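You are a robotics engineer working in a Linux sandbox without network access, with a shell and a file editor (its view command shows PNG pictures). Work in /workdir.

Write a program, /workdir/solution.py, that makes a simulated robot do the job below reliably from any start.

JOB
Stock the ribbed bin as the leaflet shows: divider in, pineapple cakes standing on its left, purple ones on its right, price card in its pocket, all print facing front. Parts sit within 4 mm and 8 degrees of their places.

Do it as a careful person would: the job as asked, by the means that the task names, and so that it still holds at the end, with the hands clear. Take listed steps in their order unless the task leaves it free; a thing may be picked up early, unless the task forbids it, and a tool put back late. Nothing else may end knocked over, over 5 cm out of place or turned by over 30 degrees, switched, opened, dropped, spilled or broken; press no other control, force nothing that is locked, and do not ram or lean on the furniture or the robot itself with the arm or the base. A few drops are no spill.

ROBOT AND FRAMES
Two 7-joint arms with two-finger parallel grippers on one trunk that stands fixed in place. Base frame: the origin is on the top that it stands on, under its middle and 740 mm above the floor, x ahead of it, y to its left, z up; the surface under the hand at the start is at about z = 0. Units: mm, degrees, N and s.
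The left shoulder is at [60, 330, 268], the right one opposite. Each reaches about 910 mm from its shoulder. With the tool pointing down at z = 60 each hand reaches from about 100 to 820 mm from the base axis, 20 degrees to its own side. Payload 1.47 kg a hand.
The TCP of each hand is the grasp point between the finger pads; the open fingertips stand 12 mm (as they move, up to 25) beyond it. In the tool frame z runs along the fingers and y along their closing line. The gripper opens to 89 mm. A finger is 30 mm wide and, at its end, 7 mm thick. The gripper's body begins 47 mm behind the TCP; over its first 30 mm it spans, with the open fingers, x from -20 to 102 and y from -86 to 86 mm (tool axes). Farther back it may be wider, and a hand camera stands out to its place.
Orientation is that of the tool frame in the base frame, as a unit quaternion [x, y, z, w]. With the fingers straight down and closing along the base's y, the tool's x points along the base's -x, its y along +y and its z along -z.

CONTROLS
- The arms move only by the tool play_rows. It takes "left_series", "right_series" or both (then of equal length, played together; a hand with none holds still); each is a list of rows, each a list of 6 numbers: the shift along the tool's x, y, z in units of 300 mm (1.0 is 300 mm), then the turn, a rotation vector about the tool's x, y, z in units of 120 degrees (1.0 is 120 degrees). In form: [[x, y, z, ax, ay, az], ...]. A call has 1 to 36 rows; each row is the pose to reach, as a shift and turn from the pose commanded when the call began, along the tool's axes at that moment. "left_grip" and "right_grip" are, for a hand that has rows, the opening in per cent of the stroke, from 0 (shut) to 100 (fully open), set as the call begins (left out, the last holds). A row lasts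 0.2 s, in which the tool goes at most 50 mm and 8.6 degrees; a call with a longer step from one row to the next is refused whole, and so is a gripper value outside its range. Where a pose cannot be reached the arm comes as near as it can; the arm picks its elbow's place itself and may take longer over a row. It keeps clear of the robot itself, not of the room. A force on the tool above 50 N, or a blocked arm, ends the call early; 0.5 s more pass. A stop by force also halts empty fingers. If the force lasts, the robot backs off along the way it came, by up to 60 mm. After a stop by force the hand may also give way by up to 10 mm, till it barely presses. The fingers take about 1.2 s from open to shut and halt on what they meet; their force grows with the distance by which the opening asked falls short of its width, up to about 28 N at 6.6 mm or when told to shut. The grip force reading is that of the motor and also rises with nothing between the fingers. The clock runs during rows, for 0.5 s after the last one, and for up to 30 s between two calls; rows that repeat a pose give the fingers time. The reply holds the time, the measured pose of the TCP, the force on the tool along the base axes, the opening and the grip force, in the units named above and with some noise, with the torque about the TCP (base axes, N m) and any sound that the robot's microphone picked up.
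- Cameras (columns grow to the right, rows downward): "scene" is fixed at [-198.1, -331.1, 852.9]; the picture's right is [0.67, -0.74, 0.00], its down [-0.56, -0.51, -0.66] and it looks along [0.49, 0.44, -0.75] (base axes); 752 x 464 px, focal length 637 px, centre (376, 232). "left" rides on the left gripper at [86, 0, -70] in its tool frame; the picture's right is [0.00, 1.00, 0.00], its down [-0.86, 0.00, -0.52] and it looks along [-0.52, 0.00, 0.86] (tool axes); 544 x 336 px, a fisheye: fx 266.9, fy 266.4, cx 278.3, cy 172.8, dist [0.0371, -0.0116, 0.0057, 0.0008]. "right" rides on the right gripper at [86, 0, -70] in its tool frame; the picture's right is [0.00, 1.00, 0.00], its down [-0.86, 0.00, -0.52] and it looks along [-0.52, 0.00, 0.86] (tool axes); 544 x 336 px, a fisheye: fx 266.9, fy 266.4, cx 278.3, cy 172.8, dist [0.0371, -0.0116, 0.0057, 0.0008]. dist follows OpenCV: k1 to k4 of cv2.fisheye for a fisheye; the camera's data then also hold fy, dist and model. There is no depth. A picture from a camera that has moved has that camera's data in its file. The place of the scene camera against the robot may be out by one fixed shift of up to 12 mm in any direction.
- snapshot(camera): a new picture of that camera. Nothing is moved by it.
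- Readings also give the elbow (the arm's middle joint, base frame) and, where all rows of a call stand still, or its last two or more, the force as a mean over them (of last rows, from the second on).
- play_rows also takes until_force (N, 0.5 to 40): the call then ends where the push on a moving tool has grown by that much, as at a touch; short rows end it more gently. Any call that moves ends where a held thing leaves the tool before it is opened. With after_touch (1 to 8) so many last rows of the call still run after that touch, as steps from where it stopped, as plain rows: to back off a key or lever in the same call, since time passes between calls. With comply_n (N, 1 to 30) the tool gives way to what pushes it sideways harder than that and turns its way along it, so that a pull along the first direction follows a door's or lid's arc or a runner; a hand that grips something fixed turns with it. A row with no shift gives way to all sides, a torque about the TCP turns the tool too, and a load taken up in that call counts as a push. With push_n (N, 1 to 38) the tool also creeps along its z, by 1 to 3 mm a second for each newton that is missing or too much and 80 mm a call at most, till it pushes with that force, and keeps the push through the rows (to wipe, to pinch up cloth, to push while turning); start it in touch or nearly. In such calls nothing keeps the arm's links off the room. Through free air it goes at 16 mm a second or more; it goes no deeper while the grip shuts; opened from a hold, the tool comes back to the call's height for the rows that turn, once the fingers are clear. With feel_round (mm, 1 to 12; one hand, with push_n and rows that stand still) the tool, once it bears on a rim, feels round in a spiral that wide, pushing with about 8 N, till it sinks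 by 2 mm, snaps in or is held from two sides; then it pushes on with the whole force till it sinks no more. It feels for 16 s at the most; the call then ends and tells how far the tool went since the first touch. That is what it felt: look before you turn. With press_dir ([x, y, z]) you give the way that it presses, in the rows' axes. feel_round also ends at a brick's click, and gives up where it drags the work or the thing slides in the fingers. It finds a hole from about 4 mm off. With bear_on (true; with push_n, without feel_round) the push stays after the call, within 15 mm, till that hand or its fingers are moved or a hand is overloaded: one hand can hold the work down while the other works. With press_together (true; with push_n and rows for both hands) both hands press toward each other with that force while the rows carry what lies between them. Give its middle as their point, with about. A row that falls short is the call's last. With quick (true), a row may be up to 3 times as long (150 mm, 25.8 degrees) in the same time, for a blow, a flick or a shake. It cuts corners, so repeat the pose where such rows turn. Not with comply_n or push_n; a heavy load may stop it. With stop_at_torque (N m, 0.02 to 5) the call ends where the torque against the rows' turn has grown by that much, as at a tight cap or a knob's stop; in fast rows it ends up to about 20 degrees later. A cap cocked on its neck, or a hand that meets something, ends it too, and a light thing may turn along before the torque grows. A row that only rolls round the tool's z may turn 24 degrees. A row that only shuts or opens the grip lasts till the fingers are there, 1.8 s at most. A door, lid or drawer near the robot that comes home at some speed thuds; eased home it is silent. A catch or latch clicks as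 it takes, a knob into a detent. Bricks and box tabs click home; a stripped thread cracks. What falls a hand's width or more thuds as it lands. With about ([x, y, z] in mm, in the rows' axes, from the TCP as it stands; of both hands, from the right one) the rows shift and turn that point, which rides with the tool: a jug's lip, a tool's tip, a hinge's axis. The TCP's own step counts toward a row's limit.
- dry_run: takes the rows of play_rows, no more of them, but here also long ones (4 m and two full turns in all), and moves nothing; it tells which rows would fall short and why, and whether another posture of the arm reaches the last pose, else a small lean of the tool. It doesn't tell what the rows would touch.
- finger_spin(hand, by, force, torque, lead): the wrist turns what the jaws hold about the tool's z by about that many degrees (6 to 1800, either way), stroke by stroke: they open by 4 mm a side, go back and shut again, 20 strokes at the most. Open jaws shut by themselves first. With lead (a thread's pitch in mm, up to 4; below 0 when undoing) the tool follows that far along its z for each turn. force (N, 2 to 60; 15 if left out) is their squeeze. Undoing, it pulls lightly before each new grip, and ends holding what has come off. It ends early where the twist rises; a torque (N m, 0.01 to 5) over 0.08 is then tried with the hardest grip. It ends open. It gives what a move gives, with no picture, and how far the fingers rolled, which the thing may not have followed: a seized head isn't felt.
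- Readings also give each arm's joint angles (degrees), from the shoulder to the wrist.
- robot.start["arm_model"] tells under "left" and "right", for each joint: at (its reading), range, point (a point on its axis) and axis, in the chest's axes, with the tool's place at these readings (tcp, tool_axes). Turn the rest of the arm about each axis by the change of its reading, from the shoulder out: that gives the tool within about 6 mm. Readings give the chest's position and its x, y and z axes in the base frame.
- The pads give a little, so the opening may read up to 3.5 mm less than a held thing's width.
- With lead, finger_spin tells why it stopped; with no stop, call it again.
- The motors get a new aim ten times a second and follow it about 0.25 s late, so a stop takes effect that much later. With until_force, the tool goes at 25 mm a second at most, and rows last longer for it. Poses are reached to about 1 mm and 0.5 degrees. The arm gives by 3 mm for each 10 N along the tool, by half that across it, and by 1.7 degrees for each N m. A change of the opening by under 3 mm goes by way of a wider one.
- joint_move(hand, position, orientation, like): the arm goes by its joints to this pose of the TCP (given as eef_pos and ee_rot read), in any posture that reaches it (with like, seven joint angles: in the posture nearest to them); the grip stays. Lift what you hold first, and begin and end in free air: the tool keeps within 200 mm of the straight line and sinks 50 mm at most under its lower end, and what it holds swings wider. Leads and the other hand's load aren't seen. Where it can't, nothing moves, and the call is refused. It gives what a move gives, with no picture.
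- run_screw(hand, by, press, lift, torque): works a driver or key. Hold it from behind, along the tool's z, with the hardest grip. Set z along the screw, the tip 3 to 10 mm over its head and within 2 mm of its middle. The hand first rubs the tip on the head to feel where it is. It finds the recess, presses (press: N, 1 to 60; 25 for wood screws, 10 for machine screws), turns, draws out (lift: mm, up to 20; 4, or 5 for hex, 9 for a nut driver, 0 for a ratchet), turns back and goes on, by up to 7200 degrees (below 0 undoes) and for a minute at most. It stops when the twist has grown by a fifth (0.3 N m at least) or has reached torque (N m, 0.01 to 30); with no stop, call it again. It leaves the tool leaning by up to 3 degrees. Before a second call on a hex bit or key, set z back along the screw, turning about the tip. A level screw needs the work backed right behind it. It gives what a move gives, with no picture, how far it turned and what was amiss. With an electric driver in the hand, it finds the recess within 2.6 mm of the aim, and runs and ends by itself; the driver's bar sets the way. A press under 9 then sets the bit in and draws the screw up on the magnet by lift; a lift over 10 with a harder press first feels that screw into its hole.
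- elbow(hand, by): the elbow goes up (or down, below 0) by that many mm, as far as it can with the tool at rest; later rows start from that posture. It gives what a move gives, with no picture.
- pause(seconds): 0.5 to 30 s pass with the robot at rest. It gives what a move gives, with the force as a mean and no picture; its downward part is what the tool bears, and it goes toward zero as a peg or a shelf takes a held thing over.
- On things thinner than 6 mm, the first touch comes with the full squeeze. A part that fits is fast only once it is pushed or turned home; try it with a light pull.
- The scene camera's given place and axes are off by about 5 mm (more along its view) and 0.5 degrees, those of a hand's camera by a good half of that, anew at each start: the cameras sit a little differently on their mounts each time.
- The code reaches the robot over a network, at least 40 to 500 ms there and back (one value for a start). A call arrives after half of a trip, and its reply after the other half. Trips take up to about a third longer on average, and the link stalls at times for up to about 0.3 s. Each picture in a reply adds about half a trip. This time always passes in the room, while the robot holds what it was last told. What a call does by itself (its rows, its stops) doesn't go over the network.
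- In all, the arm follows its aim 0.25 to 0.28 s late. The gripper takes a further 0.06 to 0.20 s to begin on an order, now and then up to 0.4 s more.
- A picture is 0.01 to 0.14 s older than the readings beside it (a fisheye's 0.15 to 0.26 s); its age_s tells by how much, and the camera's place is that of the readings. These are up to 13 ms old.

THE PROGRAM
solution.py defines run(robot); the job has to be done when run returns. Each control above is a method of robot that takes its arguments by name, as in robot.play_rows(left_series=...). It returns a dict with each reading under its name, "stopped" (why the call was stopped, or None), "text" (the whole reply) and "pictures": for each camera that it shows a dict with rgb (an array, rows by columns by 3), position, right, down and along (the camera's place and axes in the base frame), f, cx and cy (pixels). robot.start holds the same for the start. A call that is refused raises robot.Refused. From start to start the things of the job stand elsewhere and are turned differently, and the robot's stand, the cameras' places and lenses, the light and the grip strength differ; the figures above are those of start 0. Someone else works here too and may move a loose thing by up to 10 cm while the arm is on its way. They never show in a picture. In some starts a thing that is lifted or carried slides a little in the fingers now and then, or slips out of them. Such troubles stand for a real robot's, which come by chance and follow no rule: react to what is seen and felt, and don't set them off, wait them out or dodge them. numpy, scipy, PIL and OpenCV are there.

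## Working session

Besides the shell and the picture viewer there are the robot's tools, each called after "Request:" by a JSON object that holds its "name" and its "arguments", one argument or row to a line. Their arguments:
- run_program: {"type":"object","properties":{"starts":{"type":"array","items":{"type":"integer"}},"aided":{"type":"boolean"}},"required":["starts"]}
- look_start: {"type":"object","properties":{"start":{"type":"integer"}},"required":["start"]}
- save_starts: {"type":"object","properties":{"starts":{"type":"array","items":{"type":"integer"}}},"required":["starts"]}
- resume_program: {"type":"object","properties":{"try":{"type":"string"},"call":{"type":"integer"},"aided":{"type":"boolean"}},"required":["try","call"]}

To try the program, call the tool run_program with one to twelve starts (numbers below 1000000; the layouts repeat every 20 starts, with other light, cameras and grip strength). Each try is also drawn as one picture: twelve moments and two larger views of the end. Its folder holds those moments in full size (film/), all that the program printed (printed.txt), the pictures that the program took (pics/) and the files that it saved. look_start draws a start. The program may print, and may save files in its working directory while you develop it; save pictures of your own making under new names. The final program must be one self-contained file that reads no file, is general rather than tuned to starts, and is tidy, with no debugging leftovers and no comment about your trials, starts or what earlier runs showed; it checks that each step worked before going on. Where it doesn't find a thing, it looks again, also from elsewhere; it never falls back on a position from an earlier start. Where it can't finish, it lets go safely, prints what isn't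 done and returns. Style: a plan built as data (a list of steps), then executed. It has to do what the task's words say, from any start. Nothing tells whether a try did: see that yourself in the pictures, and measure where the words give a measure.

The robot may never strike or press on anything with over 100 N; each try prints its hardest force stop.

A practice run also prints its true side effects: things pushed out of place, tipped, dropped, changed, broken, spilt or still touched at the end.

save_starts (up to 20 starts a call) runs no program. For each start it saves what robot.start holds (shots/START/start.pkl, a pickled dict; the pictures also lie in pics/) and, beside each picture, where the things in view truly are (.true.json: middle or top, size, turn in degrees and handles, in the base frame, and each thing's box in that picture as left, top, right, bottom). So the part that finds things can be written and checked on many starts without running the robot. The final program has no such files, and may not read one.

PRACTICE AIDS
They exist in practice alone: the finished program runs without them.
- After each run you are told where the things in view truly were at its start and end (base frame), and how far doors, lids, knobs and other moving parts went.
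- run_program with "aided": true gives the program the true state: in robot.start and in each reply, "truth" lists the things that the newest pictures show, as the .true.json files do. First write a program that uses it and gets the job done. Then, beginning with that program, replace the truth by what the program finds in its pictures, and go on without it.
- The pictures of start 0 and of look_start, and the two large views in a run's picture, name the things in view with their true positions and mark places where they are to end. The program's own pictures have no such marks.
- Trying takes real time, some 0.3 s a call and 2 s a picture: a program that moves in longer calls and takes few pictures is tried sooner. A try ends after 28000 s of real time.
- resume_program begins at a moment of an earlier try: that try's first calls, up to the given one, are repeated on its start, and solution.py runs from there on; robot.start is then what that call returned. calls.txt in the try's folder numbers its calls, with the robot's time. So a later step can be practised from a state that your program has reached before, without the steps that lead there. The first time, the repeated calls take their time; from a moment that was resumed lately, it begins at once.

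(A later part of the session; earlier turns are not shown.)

```bash
cd /workdir/src; cat build.sh; wc -l p*.py; cat p1.py p2.py
```

```text
#!/bin/bash
# build.sh [extra dev files]: with no arguments the final program
cd /workdir/src; cat p[1-9].py "$@" > /workdir/solution.py; python -m pyflakes /workdir/solution.py 2>/dev/null | head; python -c "import ast;ast.parse(open('/workdir/solution.py').read())"; wc -l /workdir/solution.py
  154 p1.py
  202 p2.py
  236 p3.py
  120 p4.py
  332 p5.py
 1044 total
"""Stock the ribbed bin: divider, pineapple cakes, purple cakes, price card.

Lengths are in mm, angles in degrees, and poses are 4 x 4 matrices. The frame of a part has x through
its thickness (the print faces -x), y along its length and z up. The frame of the bin lies under the
middle of its ribs, with x from the card pocket to the back wall and y to its left.
"""
import itertools
from dataclasses import dataclass
from functools import cached_property

import cv2
import numpy as np
from scipy.ndimage import map_coordinates
from scipy.optimize import least_squares, linear_sum_assignment
from scipy.spatial.transform import Rotation


# ---------------------------------------------------------------- poses

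def frame(x=0.0, y=0.0, z=0.0, yaw=0.0, pitch=0.0, roll=0.0):
    pose = np.eye(4)
    pose[:3, :3] = Rotation.from_euler('ZYX', [yaw, pitch, roll], degrees=True).as_matrix()
    pose[:3, 3] = x, y, z
    return pose


def twist(step):
    """The pose of a shift (three numbers) and a rotation vector (three more)."""
    pose = np.eye(4)
    pose[:3, :3] = cv2.Rodrigues(np.radians(np.array(step[3:], float)))[0]
    pose[:3, 3] = step[:3]
    return pose


def between(a, b):
    """The shift and rotation vector that lead from pose a to pose b, along the axes of a."""
    step = np.linalg.inv(a) @ b
    return np.r_[step[:3, 3], Rotation.from_matrix(step[:3, :3]).as_rotvec(degrees=True)]


def carry(pose, points):
    return np.asarray(points, float) @ pose[:3, :3].T + pose[:3, 3]


def local(pose, points):
    return (np.asarray(points, float) - pose[:3, 3]) @ pose[:3, :3]


def at_height(pose, z):
    moved = pose.copy()
    moved[2, 3] = z
    return moved


def raised(pose, by):
    return at_height(pose, pose[2, 3] + by)


def levelled(pose):
    return frame(*pose[:2, 3], 0, yaw_of(pose))


def distance(a, b):
    return np.linalg.norm(a[:3, 3] - b[:3, 3])


def tool(x, y, z, yaw, lean=0.0):
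    """A tool pointing down. At yaw 0 its camera is towards -x; the lean tips its wrist away from the camera."""
    return frame(x, y, z, yaw, 180 + lean)


def wrap(angle):
    return (angle + 180) % 360 - 180


def heading(vector):
    return np.degrees(np.arctan2(vector[1], vector[0]))


def yaw_of(pose):
    return wrap(heading(pose[:, 1]) - 90)


# ---------------------------------------------------------------- shapes

class Prism:
    """A convex outline in x and z (anticlockwise), drawn out along y, with points along its edges."""

    def __init__(self, outline, length, spacing=5.0):
        outline = np.array(outline, float)
        count = len(outline)
        near = np.insert(outline, 1, -length / 2, axis=1)
        far = np.insert(outline, 1, length / 2, axis=1)
        sides = np.cross([0, 1, 0], np.roll(near, -1, 0) - near)
        normals = np.vstack([sides / np.linalg.norm(sides, axis=1, keepdims=True), [0, -1, 0], [0, 1, 0]])
        self.corners = np.vstack([near, far])
        self.normals, self.reach = normals, (self.corners @ normals.T).max(0)
        samples = []
        for i in range(count):
            j = (i + 1) % count
            for a, b, faces in ((near[i], far[i], [(i - 1) % count, i]), (near[i], near[j], [i, count]),
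                                (far[i], far[j], [i, count + 1])):
                upper, lower = sorted(normals[faces], key=lambda normal: -normal[2])
                span = np.linalg.norm(b - a)
                steps = max(1, int(span / spacing))
                samples += [(a + (b - a) * (k + 0.5) / steps, (b - a) / span, upper, lower) for k in range(steps)]
        self.points, self.tangents, self.upper, self.lower = np.array(samples).transpose(1, 0, 2)

    def hides(self, pose, points, eye):
        """Which of the points this solid, standing at the pose, hides from the eye."""
        points = local(pose, points)
        depth = self.reach - 0.15 - points @ self.normals.T
        slope = (local(pose, eye) - points) @ self.normals.T
        crossing = depth / np.where(abs(slope) < 1e-9, 1e-9, slope)
        return np.where(slope < 0, crossing, 0).max(1, initial=0) < np.where(slope >= 0, crossing, 1).min(1, initial=1)


def box(thickness, length, low, high, spacing=5.0):
    half = thickness / 2
    return Prism([(-half, low), (half, low), (half, high), (-half, high)], length, spacing)


HALF_TURN = frame(yaw=180)
PITCH = 44.0
COLUMN = 54.0
CAKE_RADIUS = 27.3
RIB = Prism([(-6, 3), (6, 3), (6, 34.3), (2.2, 41.1), (-2.2, 41.1), (-6, 34.3)], 42.7)
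RIBS = [frame((k - 2.5) * PITCH, side * COLUMN) for k in range(6) for side in (1, -1)]
GUIDE = box(11, 12, 0, 58)
TRAY = box(270, 200, 0, 11.4, spacing=8)
PACK = Prism([(-3, -37), (3, -37), (15, -22), (15, 22), (3, 38), (-3, 38), (-15, 22), (-15, -22)], 98)
DIVIDER = box(3, 252, -44, 44)
CARD = box(2, 90, -27, 27, spacing=3)


@dataclass(frozen=True)
class Kind:
    """How parts of one kind are shaped and handled."""
    solid: Prism
    middle: float       # height of its middle over its lower edge
    grip: float         # height of the TCP over its middle
    widths: tuple       # gaps that the shut fingers may read when they hold it
    opening: float      # gap of the fingers round it
    offsets: tuple      # where along its length it may be held
    leans: tuple        # how far the tool may lean along its length
    sag: float          # how far it may have slid down in the fingers and still count as home when it touches


CAKES = {'pineapple': COLUMN, 'purple': -COLUMN}
KINDS = {
    'divider': Kind(DIVIDER, 44, 26, (1, 6), 22, (0,), (0,), 25),
    'card': Kind(CARD, 27, 28, (0.8, 5), 18, (22, -22), (0, 15, 30), 13),
    **dict.fromkeys(CAKES, Kind(PACK, 37, 30, (24, 34), 33.5, (0,), (0, 15, 30), 22)),
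}


# ---------------------------------------------------------------- pictures

def ramp(value, low, high):
    return np.clip((value - low) / (high - low), 0, 1)


@dataclass
class Lens:
    """What is learnt about one camera: the colour that it gives the table, and how it sits off its mount."""
    table: np.ndarray = None
    mount: tuple = (0.0,) * 6
    known: bool = False


class View:
    """One picture, with the means to project points into it and to tell its colours apart."""

    def __init__(self, picture, lens):
        self.picture, self.lens = picture, lens
        left, _, right = np.linalg.svd(np.array([picture['right'], picture['down'], picture['along']], float).T)
        self.nominal = frame(*picture['position'])
        self.nominal[:3, :3] = left @ right
        self.rgb = picture['rgb'].astype(np.float32)
        if lens.table is None:
            lens.table = self.table_colour()

    def table_colour(self):
        pixels = self.rgb.reshape(-1, 3)
        pixels = pixels[(pixels.min(1) > 30) & (pixels.max(1) < 1.45 * pixels.min(1))]
        colour = np.median(pixels, 0)
        for _ in range(5):
            tint = np.log(pixels / colour)
            tint = abs(tint - tint.mean(1, keepdims=True)).max(1)
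            colour = np.median(pixels[tint <= max(0.04, np.percentile(tint, 20))], 0)
        return colour

    @property
    def pose(self):
        return self.nominal @ twist(self.lens.mount)

    @property
    def eye(self):
        return self.pose[:3, 3]

    def project(self, points):
        picture, ray = self.picture, local(self.pose, points)
        radius = np.hypot(ray[..., 0], ray[..., 1]) + 1e-9
        angle = np.arctan2(radius, ray[..., 2])
        if 'dist' in picture:
            bent = angle * np.polyval([*picture['dist'][::-1], 1], angle ** 2)
        else:
            bent = np.tan(np.minimum(angle, 1.4))
        focal = [picture['f'], picture.get('fy', picture['f'])]
        return ray[..., :2] * (bent / radius)[..., None] * focal + [picture['cx'], picture['cy']]

    def inside(self, pixels, margin=2):
        return ((pixels >= margin) & (pixels <= np.array(self.rgb.shape[1::-1]) - 1 - margin)).all(-1)

    def sample(self, name, points):
        """A map's values where the points show; zero outside the picture."""
        pixels = self.project(points).astype(np.float32)
        flat = pixels.reshape(-1, pixels.shape[-2], 2)
        return cv2.remap(self.maps[name], flat, None, cv2.INTER_LINEAR).reshape(pixels.shape[:-1])

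    @cached_property
    def maps(self):
        """Maps of the picture, each high where its namesake shows."""
        red, green, blue = cv2.split((cv2.GaussianBlur(self.rgb, (0, 0), 0.6) + 2) / self.lens.table.astype(np.float32))
        total = red + green + blue
        warm, cool = (red - green) / total, (blue - (red + green) / 2) / total
        lit = ramp(np.maximum(red, blue), 0.2, 0.3)
        strength = np.hypot(warm, cool)
        hue = np.degrees(np.arctan2(cool, warm)) + 28 * strength

        def hues(low, high, soft=3):
            return ramp(hue, low - soft, low + soft) * ramp(hue, high + soft, high - soft) * lit

        maps = {
            'light': total / 3,
            'cool': cool * lit,
            'divider edge': red - green,
            'blue edge': (blue - red) * 1.5,
            'brown edge': red - blue,
            'pineapple cake': red - 0.7 * blue,
            'purple cake': 1.5 * red - 1.6 * green + 0.5 * blue,
            'grey': ramp(strength, 0.07, 0.04) * ramp(total, 1.2, 1.6),
            'blue': hues(103, 142) * ramp(strength, 0.03, 0.16),
            'brown': hues(-53, -39) * ramp(strength, 0.04, 0.15) * ramp(strength, 0.31, 0.26),
            'purple': hues(18, 80) * ramp(strength, 0.04, 0.12),
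            'pineapple': hues(-72, -42, 2) * ramp(strength - 0.014 * (hue + 47), 0.22, 0.28) * ramp(strength, 0.08, 0.14),
            'divider': hues(-41, -24, 2) * ramp(warm, 0.14, 0.28),
            'lime': hues(-108, -84) * ramp(strength, 0.05, 0.15),
            'dark': 1 - lit,
        }
        relief = maps['light'] / cv2.medianBlur((maps['light'] * 100).clip(1, 255).astype(np.uint8), 31) * 100 - 1
        maps['ridge'] = relief.clip(-0.15, 0.15) / 0.15 * maps['grey']
        for tray in ('blue', 'brown'):
            maps[tray + ' tray'] = maps[tray] - maps['grey']
        return {name: values.astype(np.float32) for name, values in maps.items()}


# ---------------------------------------------------------------- finding things

def search(view, marks, centre, reach, yaws, cell=2.5):
    """Coarse poses of an upright thing, best first. Marks are level patches: (map, z, weight, x, y, dx, dy)."""
    size = int(max(np.hypot(abs(x) + dx / 2, abs(y) + dy / 2) for *_, x, y, dx, dy in marks) / cell) + 1
    steps = np.arange(-size - int(reach / cell), size + int(reach / cell) + 1) * cell
    grid = np.stack(np.meshgrid(steps + centre[0], steps + centre[1]), -1)
    layers = {key: view.sample(key[0], np.insert(grid, 2, key[1], axis=2)) for key in {mark[:2] for mark in marks}}
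    found = []
    for yaw in yaws:
        stencils = {key: np.zeros((2 * size + 1,) * 2, np.float32) for key in layers}
        for name, z, weight, x, y, dx, dy in marks:
            patch = carry(frame(yaw=yaw), [(x + i * dx / 2, y + j * dy / 2, 0)
                                           for i, j in ((-1, -1), (1, -1), (1, 1), (-1, 1))])
            cv2.fillConvexPoly(stencils[name, z], np.int32((patch[:, :2] / cell + size) * 16), weight, shift=4)
        score = sum(cv2.matchTemplate(layers[key], stencils[key], cv2.TM_CCORR) for key in layers)
        _, best, _, (i, j) = cv2.minMaxLoc(score)
        total = sum(abs(stencil).sum() for stencil in stencils.values())
        found.append((best / total, frame(*grid[j + size, i + size], 0, yaw)))
    return sorted(found, key=lambda entry: -entry[0])


def edge_points(view, solid, pose, name, blockers):
    """Points on a solid's edges that the view should show, each with a point along and a point inside the edge."""
    sight = local(pose, view.eye) - solid.points
    sight /= np.linalg.norm(sight, axis=1, keepdims=True)
    upper, lower = (sight * solid.upper).sum(1) > 0.03, (sight * solid.lower).sum(1) > 0.03
    inward = -solid.upper - solid.lower
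    shown = upper != lower
    if name == 'light' and solid is RIB:
        shown = upper & (solid.upper[:, 2] > 0.1)
        inward = solid.upper * (solid.upper * solid.lower).sum(1, keepdims=True) - solid.lower
    points = carry(pose, np.stack([solid.points, solid.points + solid.tangents / 10, solid.points + inward / 10], 1)[shown])
    for blocker, where in blockers:
        points = points[~blocker.hides(where, points[:, 0], view.eye)]
    return points[view.inside(view.project(points[:, 0]), 4)]


def match_edges(view, name, points, span):
    """Where the map rises most steeply across each edge point: (pixels, normals, weights, usable)."""
    here, along, inner = view.project(points).transpose(1, 0, 2)
    normal = (along - here)[:, ::-1] * [-1, 1]
    normal *= (np.sign((normal * (inner - here)).sum(1)) / np.linalg.norm(normal, axis=1).clip(1e-9))[:, None]
    steps = np.arange(-span - 1, span + 1.01, 0.25)
    across = (here[:, None] + steps[:, None] * normal[:, None]).transpose(2, 0, 1)[::-1]
    profile = map_coordinates(view.maps[name], across, order=1, mode='nearest')
    rise = profile[:, 8:] - profile[:, :-8]
    peak = rise.argmax(1)
    index, rows = peak.clip(1, rise.shape[1] - 2), np.arange(len(peak))
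    before, top, after = rise[rows, index - 1], rise[rows, index], rise[rows, index + 1]
    offset = steps[index + 4] + 0.125 * (before - after) / np.minimum(before - 2 * top + after, -1e-6)
    full = 0.2
    weight = np.where((peak == index) & (top > full / 4), np.minimum(top / full, 1), 0)
    usable = map_coordinates(view.maps['dark'], across, order=1, mode='nearest').max(1) < 0.5
    return here + offset[:, None].clip(-span, span) * normal, normal, weight, usable


def fit_edges(views, solids, pose, slack, blockers=(), fixed=(), spans=(7, 4, 2.5, 1.5), lens=None):
    """Lay a thing's edges onto the views. Returns its pose and the share of edges borne out, both lengthwise and across.

    solids are (solid, pose in the thing, map); blockers ride with the thing and fixed ones stand in the room.
    slack is the doubt in each of the pose's six freedoms. With a lens, its mount is fitted as well.
    """
    slack = np.array(slack, float)
    free = np.flatnonzero(slack)
    doubt = np.r_[slack[free], [3, 3, 3, 0.3, 0.3, 0.3] if lens else []]
    guess = np.r_[np.zeros(len(free)), lens.mount if lens else []]

    def posed(numbers):
        step = np.zeros(6)
        step[free] = numbers[:len(free)]
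        if lens:
            lens.mount = numbers[len(free):]
        return pose @ twist(step)

    def misfit(numbers):
        now = posed(numbers)
        return np.concatenate([((view.project(carry(now, points)) - pixels) * normal).sum(1)
                               for view, points, pixels, normal in matches])

    for span in spans:
        now, matches, weights, axes = posed(guess), [], [], []
        hiding = [(solid, now @ where) for solid, where in blockers] + list(fixed)
        for view, name in itertools.product(views, sorted({name for *_, name in solids})):
            points = np.concatenate([edge_points(view, solid, now @ where, name, ())
                                     for solid, where, its in solids if its == name])
            for solid, where in hiding:
                points = points[~solid.hides(where, points[:, 0], view.eye)]
            pixels, normal, weight, usable = match_edges(view, name, points, span)
            matches.append((view, local(now, points[usable, 0]), pixels[usable], normal[usable]))
            weights.append(weight[usable])
            axes.append(abs((points[usable, 1] - points[usable, 0]) @ now[:3, :3]).argmax(1))
        weights, axes = np.concatenate(weights), np.concatenate(axes)
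        if np.count_nonzero(weights) < 12:
            return pose, 0.0
        guess = least_squares(lambda numbers: np.r_[misfit(numbers) * weights, 0.5 * numbers / doubt], guess,
                              loss='cauchy', f_scale=0.15 * span + 0.1, x_scale=doubt, xtol=1e-4, ftol=1e-4).x
    borne, main = (abs(misfit(guess)) < 0.8) & (weights > 0), axes == np.bincount(axes).argmax()
    return posed(guess), min(borne[group].sum() / max(group.sum(), 10) for group in (main, ~main))
```

```bash
cd /workdir/src; cat p3.py
```

```text
ON_TABLE = (5, 5, 0, 0, 0, 3)
LOOSELY_ON_TABLE = (5, 5, 5, 0.3, 0.3, 3)
RIB_MARKS = ([('ridge', 38, -0.3, 0, side * COLUMN, 330, 44) for side in (1, -1)]
             + [('ridge', 38, 1.0, rib[0, 3], rib[1, 3], 8, 42) for rib in RIBS])


@dataclass(eq=False)
class Part:
    """A divider, pack or card, and its pose in the bin or tray that holds it."""
    name: str
    holder: 'Holder'
    seat: np.ndarray
    certainty: float = 0.0      # how clearly the print has been seen on the side where the seat has it
    done: bool = False

    @property
    def kind(self):
        return KINDS[self.name]

    @property
    def pose(self):
        return self.holder.pose @ self.seat


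class Holder:
    """A bin or tray that stands on the table."""

    def __init__(self, name, parts):
        self.name, self.all_parts, self.pose = name, parts, None

    @property
    def parts(self):
        return [part for part in self.all_parts if part.holder is self]

    @property
    def blockers(self):
        return [(part.kind.solid, part.seat) for part in self.parts]

    def fit(self, view, pose, fixed=()):
        """The pose near the given one at which the view shows it, or None."""
        slack = ON_TABLE if view.lens.known else LOOSELY_ON_TABLE
        pose, share = fit_edges([view], self.edges, pose, slack, self.blockers, fixed, spans=(6, 4, 3, 2, 1.5))
        return pose if share > 0.4 else None

    def seek(self, view, centre, reach, fixed=()):
        """The pose at which the view shows it, anywhere within reach of the centre, or None."""
        yaws = np.arange(-90, 90, 3) + (0 if self.pose is None else yaw_of(self.pose))
        for _, pose in search(view, self.marks, centre, reach, yaws)[:3]:
            pose = self.fit(view, pose, fixed)
            if pose is not None:
                return pose
        return None

    def follow(self, view, fixed=()):
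        """Bring its pose up to date. False if the view doesn't show it near where it was."""
        pose = self.fit(view, self.pose, fixed)
        if pose is not None:
            self.pose = pose
        return pose is not None

    def orient(self, views):
        """Tell its two ends apart. False if the views leave that open."""
        turned = self.pose @ HALF_TURN
        lead = sum(self.sign(view, self.pose) - self.sign(view, turned) for view in views)
        if lead < -0.5:
            self.pose = turned
        return abs(lead) > 0.5

    def part_at(self, seat):
        return next((part for part in self.parts if distance(part.seat, seat) < 20), None)

    def take_stock(self, views):
        """Make the list of its parts agree with the views."""
        for slot in self.slots:
            part = self.part_at(slot)
            share, name = max((np.mean([colour_at(view, name, self.pose @ slot) for view in views]), name)
                              for name in CAKES)
            if part and (share < 0.5 or part.name != name):
                part.holder = part = None
            if share >= 0.5:
                part = part or self.add(name, slot)
                part.certainty += facing(views, part.pose)
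                if part.certainty < 0:
                    part.seat, part.certainty = part.seat @ HALF_TURN, -part.certainty
        for name, stand in self.stands.items():
            part = self.part_at(stand)
            if part is None or part.name == name:
                self.measure_plate(views, name, stand, part)

    def measure_plate(self, views, name, stand, part):
        """Look for the divider or the card in its stand."""
        seat = part.seat if part else stand
        if not part:
            share, turn = max((max(colour_at(view, name, self.pose @ seat @ frame(yaw=turn)) for view in views), -turn)
                              for turn in (0, 180))
            if share < 0.5:
                return
            seat = seat @ frame(yaw=turn * (name == 'card'))
        hiding = [(solid, self.pose @ where) for solid, where in self.blockers if not part or where is not part.seat]
        edges = [(KINDS[name].solid, frame(), 'light' if name == 'card' else 'divider edge')]
        pose, share = fit_edges(views, edges, self.pose @ seat, (0.5, 5, 1, 0.3, 2, 0.3), fixed=hiding)
        if share > 0.25:
            (part or self.add(name, seat)).seat = seat @ frame(y=local(self.pose @ seat, pose[:3, 3])[1])
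        elif part:
            part.holder = None

    def add(self, name, seat):
        self.all_parts.append(Part(name, self, seat))
        return self.all_parts[-1]


class Tray(Holder):
    """A tray, with x along its rack and y towards the side that the rack is on."""

    middle = 35
    slots = [frame(k * PITCH, 35, 45) for k in range(-2, 3)]
    stands = {'divider': frame(0, -66, 52, -90), 'card': frame(0, -65, 37, -90)}

    def __init__(self, colour, parts):
        super().__init__(colour + ' tray', parts)
        self.edges = [(TRAY, frame(), colour + ' edge')]
        self.marks = [(self.name, 10, -1, 0, 0, 300, 230), (self.name, 10, 1, 0, 0, 270, 200)]

    def sign(self, view, pose):
        """How clearly the view shows packs on the side where this pose has the rack."""
        return sum(colour_at(view, name, pose @ slot) for name in CAKES for slot in self.slots) / len(self.slots)


class Bin(Holder):
    """The ribbed bin."""

    middle = 0
    slots = [frame(k * PITCH, y, 41) for y in CAKES.values() for k in range(2, -3, -1)]
    stands = {'divider': frame(-4, 0, 48, 90), 'card': frame(-139.3, 0, 65)}

    def __init__(self, parts):
        super().__init__('bin', parts)

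    @property
    def edges(self):
        return ([(RIB, rib, 'light') for rib in RIBS]
                + [(DIVIDER, part.seat, 'divider edge') for part in self.parts if part.name == 'divider'])

    @property
    def blockers(self):
        return super().blockers + [(RIB, rib) for rib in RIBS] + [(GUIDE, frame(x)) for x in (-127, 119)]

    @property
    def marks(self):
        marks = list(RIB_MARKS)
        for part in self.parts:
            x, y = part.seat[:2, 3]
            if part.name == 'divider':
                marks += [('divider', z, weight, x, y, length, 5)
                          for z in (60, 88) for weight, length in ((-2, 330), (2, 252))]
            elif part.name in CAKES:
                marks.append((part.name, 60, 0.4, x, y, 22, 50))
        return marks

    @staticmethod
    def sign(view, pose):
        """How clearly the view shows the bluish card pocket at the end where this pose has it."""
        def tint(x, across):
            points = carry(pose, [(x, y, 54) for y in across])
            return np.median(view.sample('cool', points)) if view.inside(view.project(points)).all() else np.nan

        along, beside = np.arange(-40, 41, 5), np.r_[-75:-55:3, 57:76:3]
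        strip = np.mean([tint(x, along) for x in (-142, -139, -136)])
        return np.nan_to_num((strip - np.max([tint(-160, along), tint(-139, beside)])) / 0.02)

    def calibrate(self, views, poses):
        """Fit a camera's mount and the bin's pose to views of the empty bin, given the pose that each shows."""
        lens, corners = views[0].lens, np.concatenate([carry(rib, RIB.corners) for rib in RIBS])
        start = levelled(poses[0])
        shown = [view.project(carry(pose, corners)) for view, pose in zip(views, poses)]

        def misfit(numbers):
            lens.mount = numbers[3:]
            points = carry(start @ frame(*numbers[:2], 0, numbers[2]), corners)
            return np.concatenate([(view.project(points) - pixels).ravel() for view, pixels in zip(views, shown)]
                                  + [numbers[3:] / [1, 1, 1, 0.1, 0.1, 0.1]])

        numbers = least_squares(misfit, np.zeros(9)).x
        lens.mount, lens.known = numbers[3:], True
        self.pose, share = fit_edges(views, self.edges, start @ frame(*numbers[:2], 0, numbers[2]), ON_TABLE,
                                     self.blockers, spans=(2.5, 1.5, 1.5), lens=lens)
        return share


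def colour_at(view, name, pose):
    """How much of a part's colour the view shows where it would be at this pose."""
    if name == 'card' and local(pose, view.eye)[0] > 0:
        return 0.0
    points = {
        'divider': [(0, y, z) for y in range(-110, 111, 10) for z in (30, 36, 41)],
        'card': [(-1, y, z) for y in range(-38, -9, 3) for z in range(-10, 1, 2)],
    }.get(name, [(x, y, 20) for x in range(-6, 7, 2) for y in range(-18, 19, 3)])
    return view.sample('lime' if name == 'card' else name, carry(pose, points)).mean()


def lettering(view, pose):
    """How much the face of a pack at this pose looks lettered (above zero) or plain (below); zero if hidden."""
    y, z = np.meshgrid(np.arange(-22.0, 23), np.arange(15.0, 25))
    points = carry(pose, np.dstack([-14.5 * (1 - (abs(y) / 45) ** 2.6) * np.sqrt(1 - (z / 37) ** 2), y, z]))
    light = view.sample('light', points)
    if light.min() == 0 or view.sample('dark', points).mean() > 0.3:
        return 0.0
    texture = abs(light[:, 2:] - light[:, :-2]).mean() / np.median(light)
    return np.log(texture / 0.06) * ramp(-local(pose, view.eye)[0], 10, 60)


def facing(views, pose):
    """Above zero if the pack at this pose has its print on the front, below zero if on the back."""
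    return sum(lettering(view, pose) - lettering(view, pose @ HALF_TURN) for view in views)


def cake_offset(view, name, pose):
    """How far along its length a pack stands off this pose, by the two ends of its cake; None if they don't show."""
    _, aside, above = local(pose, view.eye)
    offsets = np.arange(-14, 14.1, 0.25)
    shifts = np.array([[(x, y, 0) for x in range(-8, 9)] for y in offsets])

    def level(point):
        return view.sample(name + ' cake', carry(pose, point + shifts))

    steps = []
    for end in (1, -1):
        angle = np.arctan2(above, aside) + end * np.arccos(CAKE_RADIUS / np.hypot(aside, above))
        outward = np.array([0, np.cos(angle), np.sin(angle)])
        fall = np.mean([level(outward * (CAKE_RADIUS - d)) - level(outward * (CAKE_RADIUS + d))
                        for d in (0.5, 1, 1.5, 2)], 0)
        steps.append(np.median(fall, 1).clip(0) / max(np.median(level(0)), 0.2) + 0.01)
    score = np.sqrt(steps[0] * steps[1])
    return offsets[score.argmax()] if score.max() > 0.05 else None
```

```bash
cd /workdir/src; cat p4.py p5.py
```

```text
# ---------------------------------------------------------------- the arms

HOVER = 185.0       # height of the TCP at which an empty hand travels and looks
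CLEAR = 130.0       # height at which the lower edge of a part is carried


class Arm:
    """One arm with its gripper and camera."""

    def __init__(self, robot, hand):
        self.robot, self.hand, self.reply = robot, hand, robot.start
        self.side = 1 if hand == 'left' else -1
        self.shoulder = np.array([60.0, 330.0 * self.side])
        self.rest = tool(310, 560, 270, -140) if hand == 'left' else tool(370, -450, 270, 160)
        self.aim, self.lens, self.opening = self.pose, Lens(), self.gap

    @property
    def pose(self):
        pose = frame(*self.reply[self.hand + '_eef_pos'])
        pose[:3, :3] = Rotation.from_quat(self.reply[self.hand + '_ee_rot']).as_matrix()
        return pose

    @property
    def gap(self):
        return self.reply[self.hand + '_finger_gap']

    def bearing(self, pose):
        """The direction of the wrist from the shoulder."""
        return heading(carry(pose, [0, 0, -250])[:2] - self.shoulder)

    def roll(self, pose):
        """How far the last joint has to be turned from its middle."""
        return wrap(self.bearing(pose) - yaw_of(pose) - 180)

    def crowding(self, pose):
        """By how much a pose brings the hand too near a pillar of the robot, or too far from its shoulder."""
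        tcp, wrist, camera = carry(pose, [(0, 0, 0), (0, 0, -250), (100, 0, -60)])[:, :2]
        own, other, span = self.shoulder, self.shoulder * [1, -1], np.linalg.norm
        return sum(max(0, lack) for lack in (
            188 - span(wrist - own), 100 - span(camera - own), 228 - span(wrist - other), 135 - span(camera - other),
            span(tcp - own) - 740))

    def rows(self, poses):
        return [(between(self.aim, pose) / [300, 300, 300, 120, 120, 120]).tolist() for pose in poses]

    def can_reach(self, poses, any_posture=False):
        text = self.robot.dry_run(**{self.hand + '_series': self.rows(poses)})['text']
        return 'fall short' not in text or (any_posture and 'another posture' in text)

    def move(self, way, pace=40, gap=None, touch=None, ease=False):
        """Go through the poses in straight lines, no further than to a touch if one is given. True on arrival."""
        poses, start = [], self.aim
        for pose in way:
            step = between(start, pose)
            count = int(np.ceil(max(np.linalg.norm(step[:3]) / pace, np.linalg.norm(step[3:]) / 6, 1)))
            poses += [start @ twist(step * k / count) for k in range(1, count + 1)]
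            start = pose
        if ease:
            poses[-1:] = [start @ twist(-step / count * left) for left in (0.35, 0.12, 0.03, 0)]
        options = {'until_force': touch} if touch else {}
        if gap is not None:
            self.opening = gap
            options[self.hand + '_grip'] = float(min(gap / 0.888, 100))
        for first in range(0, len(poses), 36):
            batch = poses[first:first + 36]
            self.reply = self.robot.play_rows(**{self.hand + '_series': self.rows(batch)}, **options)
            if self.reply['stopped'] or 'out of reach' in self.reply['text']:
                self.aim = self.pose
                if 'changed' in (self.reply['stopped'] or ''):
                    self.aim[:3, :3] = batch[-1][:3, :3]
                return False
            self.aim = batch[-1].copy()
        if ease:
            self.aim[:3, 3] = (self.aim[:3, 3] + self.pose[:3, 3]) / 2
        return True

    def grip(self, gap):
        self.move([self.aim], gap=gap)

    def rise(self, height, pace=20):
        return self.move([at_height(self.aim, max(height, self.aim[2, 3]))], pace, ease=True)

    def travel(self, pose):
        """Go to a pose in free air, elbow up. True on arrival."""
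        like = [-self.side * self.bearing(pose), -25, 0, 140, 0, 65, -self.side * self.roll(pose)]
        try:
            self.reply = self.robot.joint_move(hand=self.hand, position=pose[:3, 3].tolist(), like=list(map(float, like)),
                                               orientation=Rotation.from_matrix(pose[:3, :3]).as_quat().tolist())
        except self.robot.Refused:
            return self.move(self.arc(pose), ease=True)
        self.aim = self.pose if self.reply['stopped'] else pose.copy()
        return not self.reply['stopped']

    def arc(self, goal):
        """Poses on a way round the shoulder that doesn't wind up the last joint."""
        def polar(pose):
            out = pose[:2, 3] - self.shoulder
            return np.array([heading(out), np.linalg.norm(out), pose[2, 3],
                             self.bearing(pose) - self.roll(pose) - 180, np.degrees(np.arcsin(pose[2, 0]))])

        way = np.linspace(polar(self.aim), polar(goal), 7)[1:-1]
        return [tool(*self.shoulder + frame(yaw=angle)[:2, 0] * radius, *rest) for angle, radius, *rest in way] + [goal]

    def look(self, gap=None):
        """A picture, taken once the arm and the fingers have come to rest."""
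        self.move([self.aim] * 2, gap=gap)
        return View(self.robot.snapshot(camera=self.hand)['pictures'][self.hand], self.lens)

    def look_from(self, poses, gap=None):
        """A picture from the first of the poses that is roomy and can be reached, or None."""
        for pose in sorted(poses, key=self.crowding)[:3]:
            if self.travel(pose):
                return self.look(gap)
        return None

    def over(self, spot, height, turn, lean, aside=0.0):
        """The pose over a spot at which the camera is turned that far from pointing away from the shoulder."""
        return tool(*spot[:2], height, heading(spot[:2] - self.shoulder) + turn - 180, lean) @ frame(y=aside)


# ---------------------------------------------------------------- the job

class Trouble(Exception):
    """The job cannot go on."""


@dataclass(frozen=True, eq=False)
class Step:
    """One part to be put in the bin."""
    text: str
    name: str
    seat: np.ndarray


PLAN = [
    Step('divider in its guides', 'divider', Bin.stands['divider']),
    *[Step(f'{name} cake in slot {round(slot[0, 3] / PITCH) + 3} from the front', name, slot)
      for name, column in CAKES.items() for slot in Bin.slots if slot[1, 3] == column],
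    Step('price card in its pocket', 'card', Bin.stands['card']),
]


@dataclass(frozen=True)
class Hold:
    """One way to take a part."""
    arm: Arm
    yaw: float
    lean: float
    offset: float

    def tool(self, part, pose):
        """The pose of the tool with the part at this pose."""
        return pose @ tool(0, self.offset, part.kind.grip + self.lean / 5, self.yaw, self.lean)

    def cost(self, part, goal):
        poses = [self.tool(part, part.pose), self.tool(part, goal)]
        return (5 * self.lean + max(abs(self.arm.roll(pose)) for pose in poses)
                + sum(20 * self.arm.crowding(pose) + weight * np.linalg.norm(pose[:2, 3] - self.arm.shoulder)
                      for pose, weight in zip(poses, (0.4, 0.1))))


class Job:
    """The arms, what is known of the things on the table, and the moves that put a part in its place."""

    def __init__(self, robot):
        self.arms = [Arm(robot, 'right'), Arm(robot, 'left')]
        self.arm = None
        self.parts = []
        self.bin = Bin(self.parts)
        self.trays = [Tray('blue', self.parts), Tray('brown', self.parts)]
        self.left = list(PLAN)
        self.barred = set()

    def use(self, arm):
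        """Work with this arm from now on, the other one standing aside."""
        for other in self.arms:
            if other is not arm and self.arm in (None, other):
                other.rise(HOVER)
                if not other.travel(other.rest):
                    raise Trouble(f'the {other.hand} arm cannot get out of the way')
        self.arm = arm

    def nearest_arm(self, spot):
        return min(self.arms, key=lambda arm: np.linalg.norm(spot[:2] - arm.shoulder))

    # ------------------------------------------------------------ looking

    def survey(self):
        """Find the bin, learn how the cameras sit, and find the trays and what is in them."""
        for arm in self.arms:
            self.use(arm)
            spot = np.array([330, 110 + 290 * arm.side])
            view = arm.look_from([tool(*spot, 290, 180, 25)], gap=88)
            if self.bin.pose is None:
                self.locate(self.bin)
            self.calibrate()
            for tray in self.trays:
                pose = tray.seek(view, spot, 150) if view and tray.pose is None else None
                if pose is not None:
                    tray.pose = pose
                    tray.orient([view])
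                    self.study(tray)
        for holder in self.trays * 2:
            if holder.pose is None or self.missing():
                self.study(holder, thorough=True)
        if self.missing():
            raise Trouble('not found: ' + ', '.join(self.missing()))

    def missing(self):
        """The names of the parts that are needed but not known to be anywhere."""
        names = [step.name for step in PLAN]
        return [name for name in KINDS for _ in range(names.count(name) - len(self.known(name)))]

    def known(self, name):
        return [part for part in self.parts if part.name == name and part.holder]

    def locate(self, holder, held=None):
        """Look for a bin or tray from high up: round its last place, then all over the table."""
        spots = [np.array([330, y]) for y in (80, -150, 300, -330, 480)]
        if holder.pose is not None:
            spots = [holder.pose[:2, 3] + shift for shift in ((0, 0), (60, 80), (60, -80))] + spots
        for spot in spots:
            if not held and self.arm.crowding(tool(*spot, 0, 180)) > 0:
                self.use(self.nearest_arm(spot))
            poses = [self.arm.over(spot, 280, turn, 25) for turn in (0, 60, -60)]
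            view = self.arm.look_from(poses, gap=None if held else 88)
            pose = view and holder.seek(view, spot, 170, self.in_hand(held))
            if pose is not None:
                holder.pose = levelled(pose)
                holder.orient([view])
                return
        raise Trouble(f'the {holder.name} is not to be seen')

    def calibrate(self):
        """Look at the empty bin from several sides to learn how this arm's camera sits, and where the pocket is."""
        arm, seen = self.arm, []
        for turn, lean, aside in 2 * [(0, 20, 0), (85, 10, 45), (-85, 5, -45), (40, 10, -45), (-40, 10, 45)]:
            spot = self.bin.pose[:3, 3]
            view = arm.look_from([arm.over(spot, 205, turn, lean, shift) for shift in (aside, 0, -aside)])
            pose = view and self.bin.seek(view, spot, 130)
            if pose is None:
                continue
            self.bin.pose = levelled(pose)
            seen = [entry for entry in seen if distance(entry[1], pose) < 15] + [(view, pose)]
            views, poses = zip(*seen)
            if len(seen) >= 3 and self.bin.calibrate(views, poses) > 0.55:
                if self.bin.orient(views) or arm is not self.arms[0]:
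                    return
        raise Trouble('the bin cannot be made out')

    def study(self, holder, thorough=False):
        """Look into a bin or tray from towards both its ends, and note what stands in it."""
        if holder.pose is None:
            self.locate(holder)
        self.use(self.arm if holder is self.bin else self.nearest_arm(holder.pose[:3, 3]))
        for _ in range(3):
            yaws = [-90, 90] if thorough else [-90]
            if holder is self.bin and not thorough:
                yaws = [min((-90, 90), key=lambda yaw: abs(self.arm.roll(holder.pose @ tool(0, 0, 200, yaw))))]
            views = []
            for yaw, end in itertools.product(yaws, (-1, 1)):
                poses = [holder.pose @ tool(end * x, holder.middle, 200, yaw) for x in (66, 44, 22, 0)]
                view = self.arm.look_from(poses, gap=88)
                views += [view] if view else []
            if views and all([holder.follow(view) for view in views]):
                holder.take_stock(views)
                return
            self.locate(holder)
        raise Trouble(f'the {holder.name} cannot be made out')

    def in_hand(self, held):
        """The solid that the hand carries, where it hangs."""
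        if not held:
            return []
        part, hold = held
        return [(part.kind.solid, self.arm.aim @ np.linalg.inv(hold.tool(part, frame())))]

    def measure(self, part, view):
        """Bring the pose of the part and its holder up to date. False if the view doesn't bear them out."""
        if not part.holder.follow(view):
            return False
        if part.name in CAKES:
            offset = cake_offset(view, part.name, part.pose)
            if offset is None or colour_at(view, part.name, part.pose) < 0.6:
                return False
            if abs(offset) > 1.3:
                part.seat = part.seat @ frame(y=offset)
        return True

    # ------------------------------------------------------------ choosing

    def goal(self, part, seat):
        """The seat, turned round for the divider if that saves turning it."""
        turn = wrap(yaw_of(self.bin.pose @ seat) - yaw_of(part.pose))
        return seat @ HALF_TURN if part.name == 'divider' and abs(turn) > 90 else seat

    def best_hold(self, part, goal):
        holds = itertools.starmap(Hold, itertools.product(self.arms, (90, -90), part.kind.leans, part.kind.offsets))
        return min(((hold.cost(part, goal) + 1e5 * ((part, hold) in self.barred), hold) for hold in holds),
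                   key=lambda entry: entry[0])

    def choose(self, step):
        """The part for this step, such that the parts that are left suit the places that are left."""
        there = self.bin.part_at(step.seat)
        if there and there.name == step.name:
            return there
        parts = [part for part in self.known(step.name) if not part.done]
        if not parts:
            raise Trouble(f'no {step.name} is to be found')
        steps = [other for other in self.left if other.name == step.name][:len(parts)]
        costs = [[self.best_hold(part, self.bin.pose @ self.goal(part, other.seat))[0] for part in parts]
                 for other in steps]
        return parts[linear_sum_assignment(costs)[1][0]]

    # ------------------------------------------------------------ handling

    def carry_out(self, step):
        for _ in range(8):
            part = self.choose(step)
            seat = self.goal(part, step.seat)
            off = between(seat, part.seat)
            if part.holder is self.bin and np.linalg.norm(off[:3]) < 2.8 and np.linalg.norm(off[3:]) < 6:
                part.done = True
                return
            self.transfer(part, self.best_hold(part, self.bin.pose @ seat)[1], self.bin, seat)
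        raise Trouble(f'the {step.name} does not go in')

    def transfer(self, part, hold, holder, seat):
        """Take a part to a seat and look at the result. What is known afterwards tells how far that went."""
        self.use(hold.arm)
        source = part.holder, part.seat
        if not self.pick(part, hold, holder.pose @ seat):
            return
        part.holder = None
        placed = self.place(part, hold, holder, seat)
        if not placed and self.holding(part):
            self.barred.add((part, hold))
            placed = self.place(part, hold, *source)
            if not placed and self.holding(part):
                raise Trouble(f'the {part.name} can be neither placed nor put back')
        if not placed:
            print(f'The {part.name} slipped out of the fingers.')
            self.recount([source[0], holder])
        elif part.name not in CAKES or not self.measure(part, self.arm.look()):
            self.study(part.holder)

    def recount(self, holders):
        """Look for a part that has gone missing, first in the given holders."""
        self.arm.rise(HOVER)
        for holder in dict.fromkeys(holders + [self.bin] + self.trays):
            if self.missing():
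                self.study(holder)
        if self.missing():
            raise Trouble('lost: ' + ', '.join(self.missing()))

    def holding(self, part):
        return part.kind.widths[0] < self.arm.gap < part.kind.widths[1] and self.arm.opening == 0

    def pick(self, part, hold, goal):
        """Close the fingers on a part. False if that didn't work, with the hand free again."""
        arm, holder, kind = self.arm, part.holder, part.kind
        if not arm.travel(at_height(hold.tool(part, part.pose), HOVER)):
            self.barred.add((part, hold))
            return False
        if not self.measure(part, arm.look(gap=kind.opening)):
            self.study(holder)
            self.recount([])
            return False
        grasp = hold.tool(part, part.pose)
        if not (arm.can_reach([grasp]) and arm.can_reach([hold.tool(part, goal)], any_posture=True)):
            self.barred.add((part, hold))
            return False
        grasp = at_height(grasp, self.lowest(holder, part.seat, grasp[2, 3]))
        arm.move([at_height(grasp, arm.aim[2, 3] - 10), raised(grasp, 40)], pace=25, ease=True)
        arm.move([grasp], pace=5, touch=6)
        if part.name in CAKES and 3 < arm.pose[2, 3] - grasp[2, 3] < 20:
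            # The backs of the fingers have caught on the packs beside it: ease those apart.
            arm.move([at_height(grasp, arm.pose[2, 3] + 4)], gap=46)
            arm.grip(32)
            arm.move([grasp], pace=4, touch=6)
        if arm.pose[2, 3] - grasp[2, 3] < 10:
            arm.grip(0)
            if self.holding(part):
                return True
            arm.grip(kind.opening)
        arm.rise(HOVER)
        self.study(holder)
        return False

    def lowest(self, holder, seat, height):
        """The height down to which the TCP may go: next to the bin's back wall the fingers have little room."""
        return max(height, 86) if holder is self.bin and seat[0, 3] > 80 else height

    def place(self, part, hold, holder, seat):
        """Carry the held part to a seat, lower it in and let go. False if it was lost or doesn't go in."""
        arm, kind = self.arm, part.kind
        height = CLEAR + kind.middle + kind.grip + hold.lean / 5
        for _ in range(4):
            arm.rise(height)
            if not self.holding(part):
                return False
            if not arm.travel(at_height(hold.tool(part, holder.pose @ seat), height)):
                return False
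            view = arm.look()
            if not self.holding(part):
                return False
            if not holder.follow(view, self.in_hand((part, hold))):
                self.locate(holder, (part, hold))
                continue
            way = [hold.tool(part, holder.pose @ frame(x, 0, z) @ seat) for x, z in self.entry(part, holder)]
            home = hold.tool(part, holder.pose @ seat)
            way.append(at_height(way[-1], self.lowest(holder, seat, home[2, 3] - 3)))
            arm.move([at_height(way[0], height - 8)], pace=10, ease=True)
            arm.move([pose for pose in way if pose[2, 3] < height - 8], pace=5, touch=6)
            if self.holding(part) and arm.pose[2, 3] - home[2, 3] < kind.sag:
                arm.grip(kind.opening + 0.5 if part.name in CAKES else 12)
                part.holder, part.seat = holder, seat
                arm.rise(HOVER)
                return True
        arm.rise(height)
        return False

    def entry(self, part, holder):
        """The way in, as offsets along the holder and up. The divider is first brought against the back wall."""
        if part.name == 'divider' and holder is self.bin:
            return [(-4, 86), (2, 84), (0.8, 80)]
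        return [(0, 20)]

    def withdraw(self):
        """Let go, if need be after setting the load down gently, and take both hands out of the way."""
        arm = self.arm
        if arm and arm.opening == 0 and arm.gap > 0.8:
            arm.move([at_height(arm.aim, 40)], pace=5, touch=4)
            arm.grip(arm.gap + 8)
        for arm in self.arms:
            arm.rise(HOVER)
            if arm is self.arm:
                arm.travel(arm.rest)


def run(robot):
    job = Job(robot)
    try:
        job.survey()
        while job.left:
            job.carry_out(job.left[0])
            print('Done:', job.left.pop(0).text)
    except (Trouble, robot.Refused) as trouble:
        print(f'Stopped: {trouble}. Not done:', '; '.join(step.text for step in job.left))
    job.withdraw()
```

```bash
cd /workdir/src; cat spy.py lib2.py ev.py; ls ../runs
```

```text
# ================================================================ development only
import pickle as _pickle, sys as _sys, traceback as _tb, time as _time
_run = run
class _Spy:
    def __init__(s, robot): s._r, s.log, s.start, s.Refused = robot, [('start', '', {}, robot.start)], robot.start, robot.Refused
    def __getattr__(s, name):
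        def call(**kw):
            f, tag = _sys._getframe(1), []
            while f.f_code.co_name not in ('run', '<module>'): tag.insert(0, f.f_code.co_name); f = f.f_back
            tag = '.'.join(t for t in tag if t not in ('carry_out', 'transfer', '<listcomp>', 'survey'))
            try: r = getattr(s._r, name)(**kw)
            except s.Refused as e:
                s.log.append((name, tag, kw, {'refused': str(e)})); print('   #%d %s REFUSED %s' % (len(s.log) - 1, tag, str(e)[:90])); raise
            s.log.append((name, tag, kw, r)); n = len(s.log) - 1
            if name == 'dry_run':
                if 'fall short' in r['text']: print('   #%d %s %s' % (n, tag, r['text'][:190]))
            elif name != 'snapshot':
                h = kw.get('hand') or ('left' if 'left_series' in kw else 'right'); st = r['stopped'] or ''
                if st and 'changed' not in st or 'out of reach' in r['text']: print('   #%d %s t=%.0f at %s STOP %s %s' % (n, tag, r['time'], r[h + '_eef_pos'], st[:70], [l[:120] for l in r['text'].split('\n') if 'out of reach' in l]))
            return r
        return call
def _trace(cls, name, text):
    f = getattr(cls, name)
    def g(*a, **k):
        r = f(*a, **k); t = text(r, *a)
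        if t: print('   ', t)
        return r
    setattr(cls, name, g)
def _p(pose): return np.round([*pose[:3, 3], yaw_of(pose)], 1).tolist()
_trace(Holder, 'take_stock', lambda r, h, v: 'stock %s %s: ' % (h.name, _p(h.pose)) + ' '.join('%s%s(%.0f,%.1f|%.1f)' % (p.name[:2], "'" * int(abs(yaw_of(p.seat)) > 135), *p.seat[:2, 3], p.certainty) for p in h.parts))
_trace(Bin, 'calibrate', lambda r, h, v, p: 'cal %d %.2f %s %s' % (len(v), r, _p(h.pose), np.round(v[0].lens.mount, 1).tolist()))
_trace(Holder, 'follow', lambda r, h, *a: not r and 'LOST SIGHT of ' + h.name)
_trace(Job, 'pick', lambda r, j, p, h, g: 'pick %s %s %s %s %s -> %s gap %.1f t=%.0f' % (p.name, p.holder and _p(p.pose), h.arm.hand, h.yaw, h.lean, r, h.arm.gap, h.arm.reply['time']))
_trace(Job, 'measure', lambda r, j, p, v: (not r or abs(abs(p.seat[1, 3]) - (54 if p.holder is j.bin else 35)) > .1 and p.name in CAKES) and 'measure %s %s %s' % (p.name, r, _p(p.seat)))
def run(robot):
    spy = _Spy(robot)
    try: _run(spy)
    except Exception: _tb.print_exc(file=_sys.stdout)
    finally:
        _pickle.dump(spy.log, open('log.pkl', 'wb')); print('calls', len(spy.log)); print('=' * 2000)
import pickle,glob,time,sys,re,ast
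for f in sorted(glob.glob('/workdir/src/p[1-9].py')): exec(open(f).read())
exec('def '+'def '.join(open('/workdir/src/lib.py').read().split('\ndef ',2)[2].replace('\ndef ','\n\0').split('\0')).split('RUNS=')[0])
def log(run): return pickle.load(open(glob.glob(f'/workdir/runs/{run}*/log.pkl')[0],'rb'))
def views(run):
    L=log(run); txt=open(glob.glob(f'/workdir/runs/{run}*/printed.txt')[0]).read(); lens={c:Lens() for c in('left','right','scene')}; out=[]; T={}; last=None
    cals=[]
    for l in txt.split('\n'):
        if l.strip().startswith('cal '): cals.append(ast.literal_eval(l[l.rindex('['):]))
        elif l.strip().startswith('stock') and cals:
            c='right' if not lens['right'].known else 'left'
            if not lens[c].known: lens[c].mount,lens[c].known=cals[-1],True
            cals=[]
    for k,(name,tag,kw,r) in enumerate(L):
        if 'left_eef_pos' in r: last=r
        for t in r.get('truth',[]): T[t['name']]=t
        if name=='snapshot':
            c=kw['camera']; v=View(r['pictures'][c],lens[c]); v.cam,v.tag,v.k,v.last,v.truth,v.T=c,tag,k,last,r.get('truth'),dict(T); out.append(v)
    return out
def sheet(V,cols=3,sc=1):
    ims=[]
    for v in V:
        im=cv2.resize(v.picture['rgb'],(int(544*sc),int(336*sc))); cv2.putText(im,'%d %s'%(v.k,v.tag),(3,12),0,.45,(255,0,0)); ims.append(im)
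    save(grid(ims,cols))
exec(open('/workdir/src/lib2.py').read())
for d in sorted(glob.glob(f'/workdir/runs/{sys.argv[1]}*')):
    V=views(d.split('/')[-1]); v=[v for v in V if v.truth and any('ribbed' in t['name'] for t in v.truth)][-1]; B=tbin(v); out=[]
    for st in PLAN:
        c=[t for t in v.truth if st.name in t['name']]
        if not c: out.append('none'); continue
        o=min((local(B@st.seat,t['centre']) for t in c),key=np.linalg.norm); out.append('%.0f,%.0f'%tuple(o[:2])+('!' if np.linalg.norm(o)>3 else ''))
    print(d.split('/')[-1],' '.join(out))
002_start18
003_start0
004_start0
005_start0
006_start0
007_start0
008_start0
009_start0
009_start118
009_start215
010_start215
011_start0
011_start215
012_start0
013_start111
013_start114
013_start118
013_start215
014_start0
015_start0
016_start301
016_start302
017_start301
017_start305
017_start314
017_start318
```

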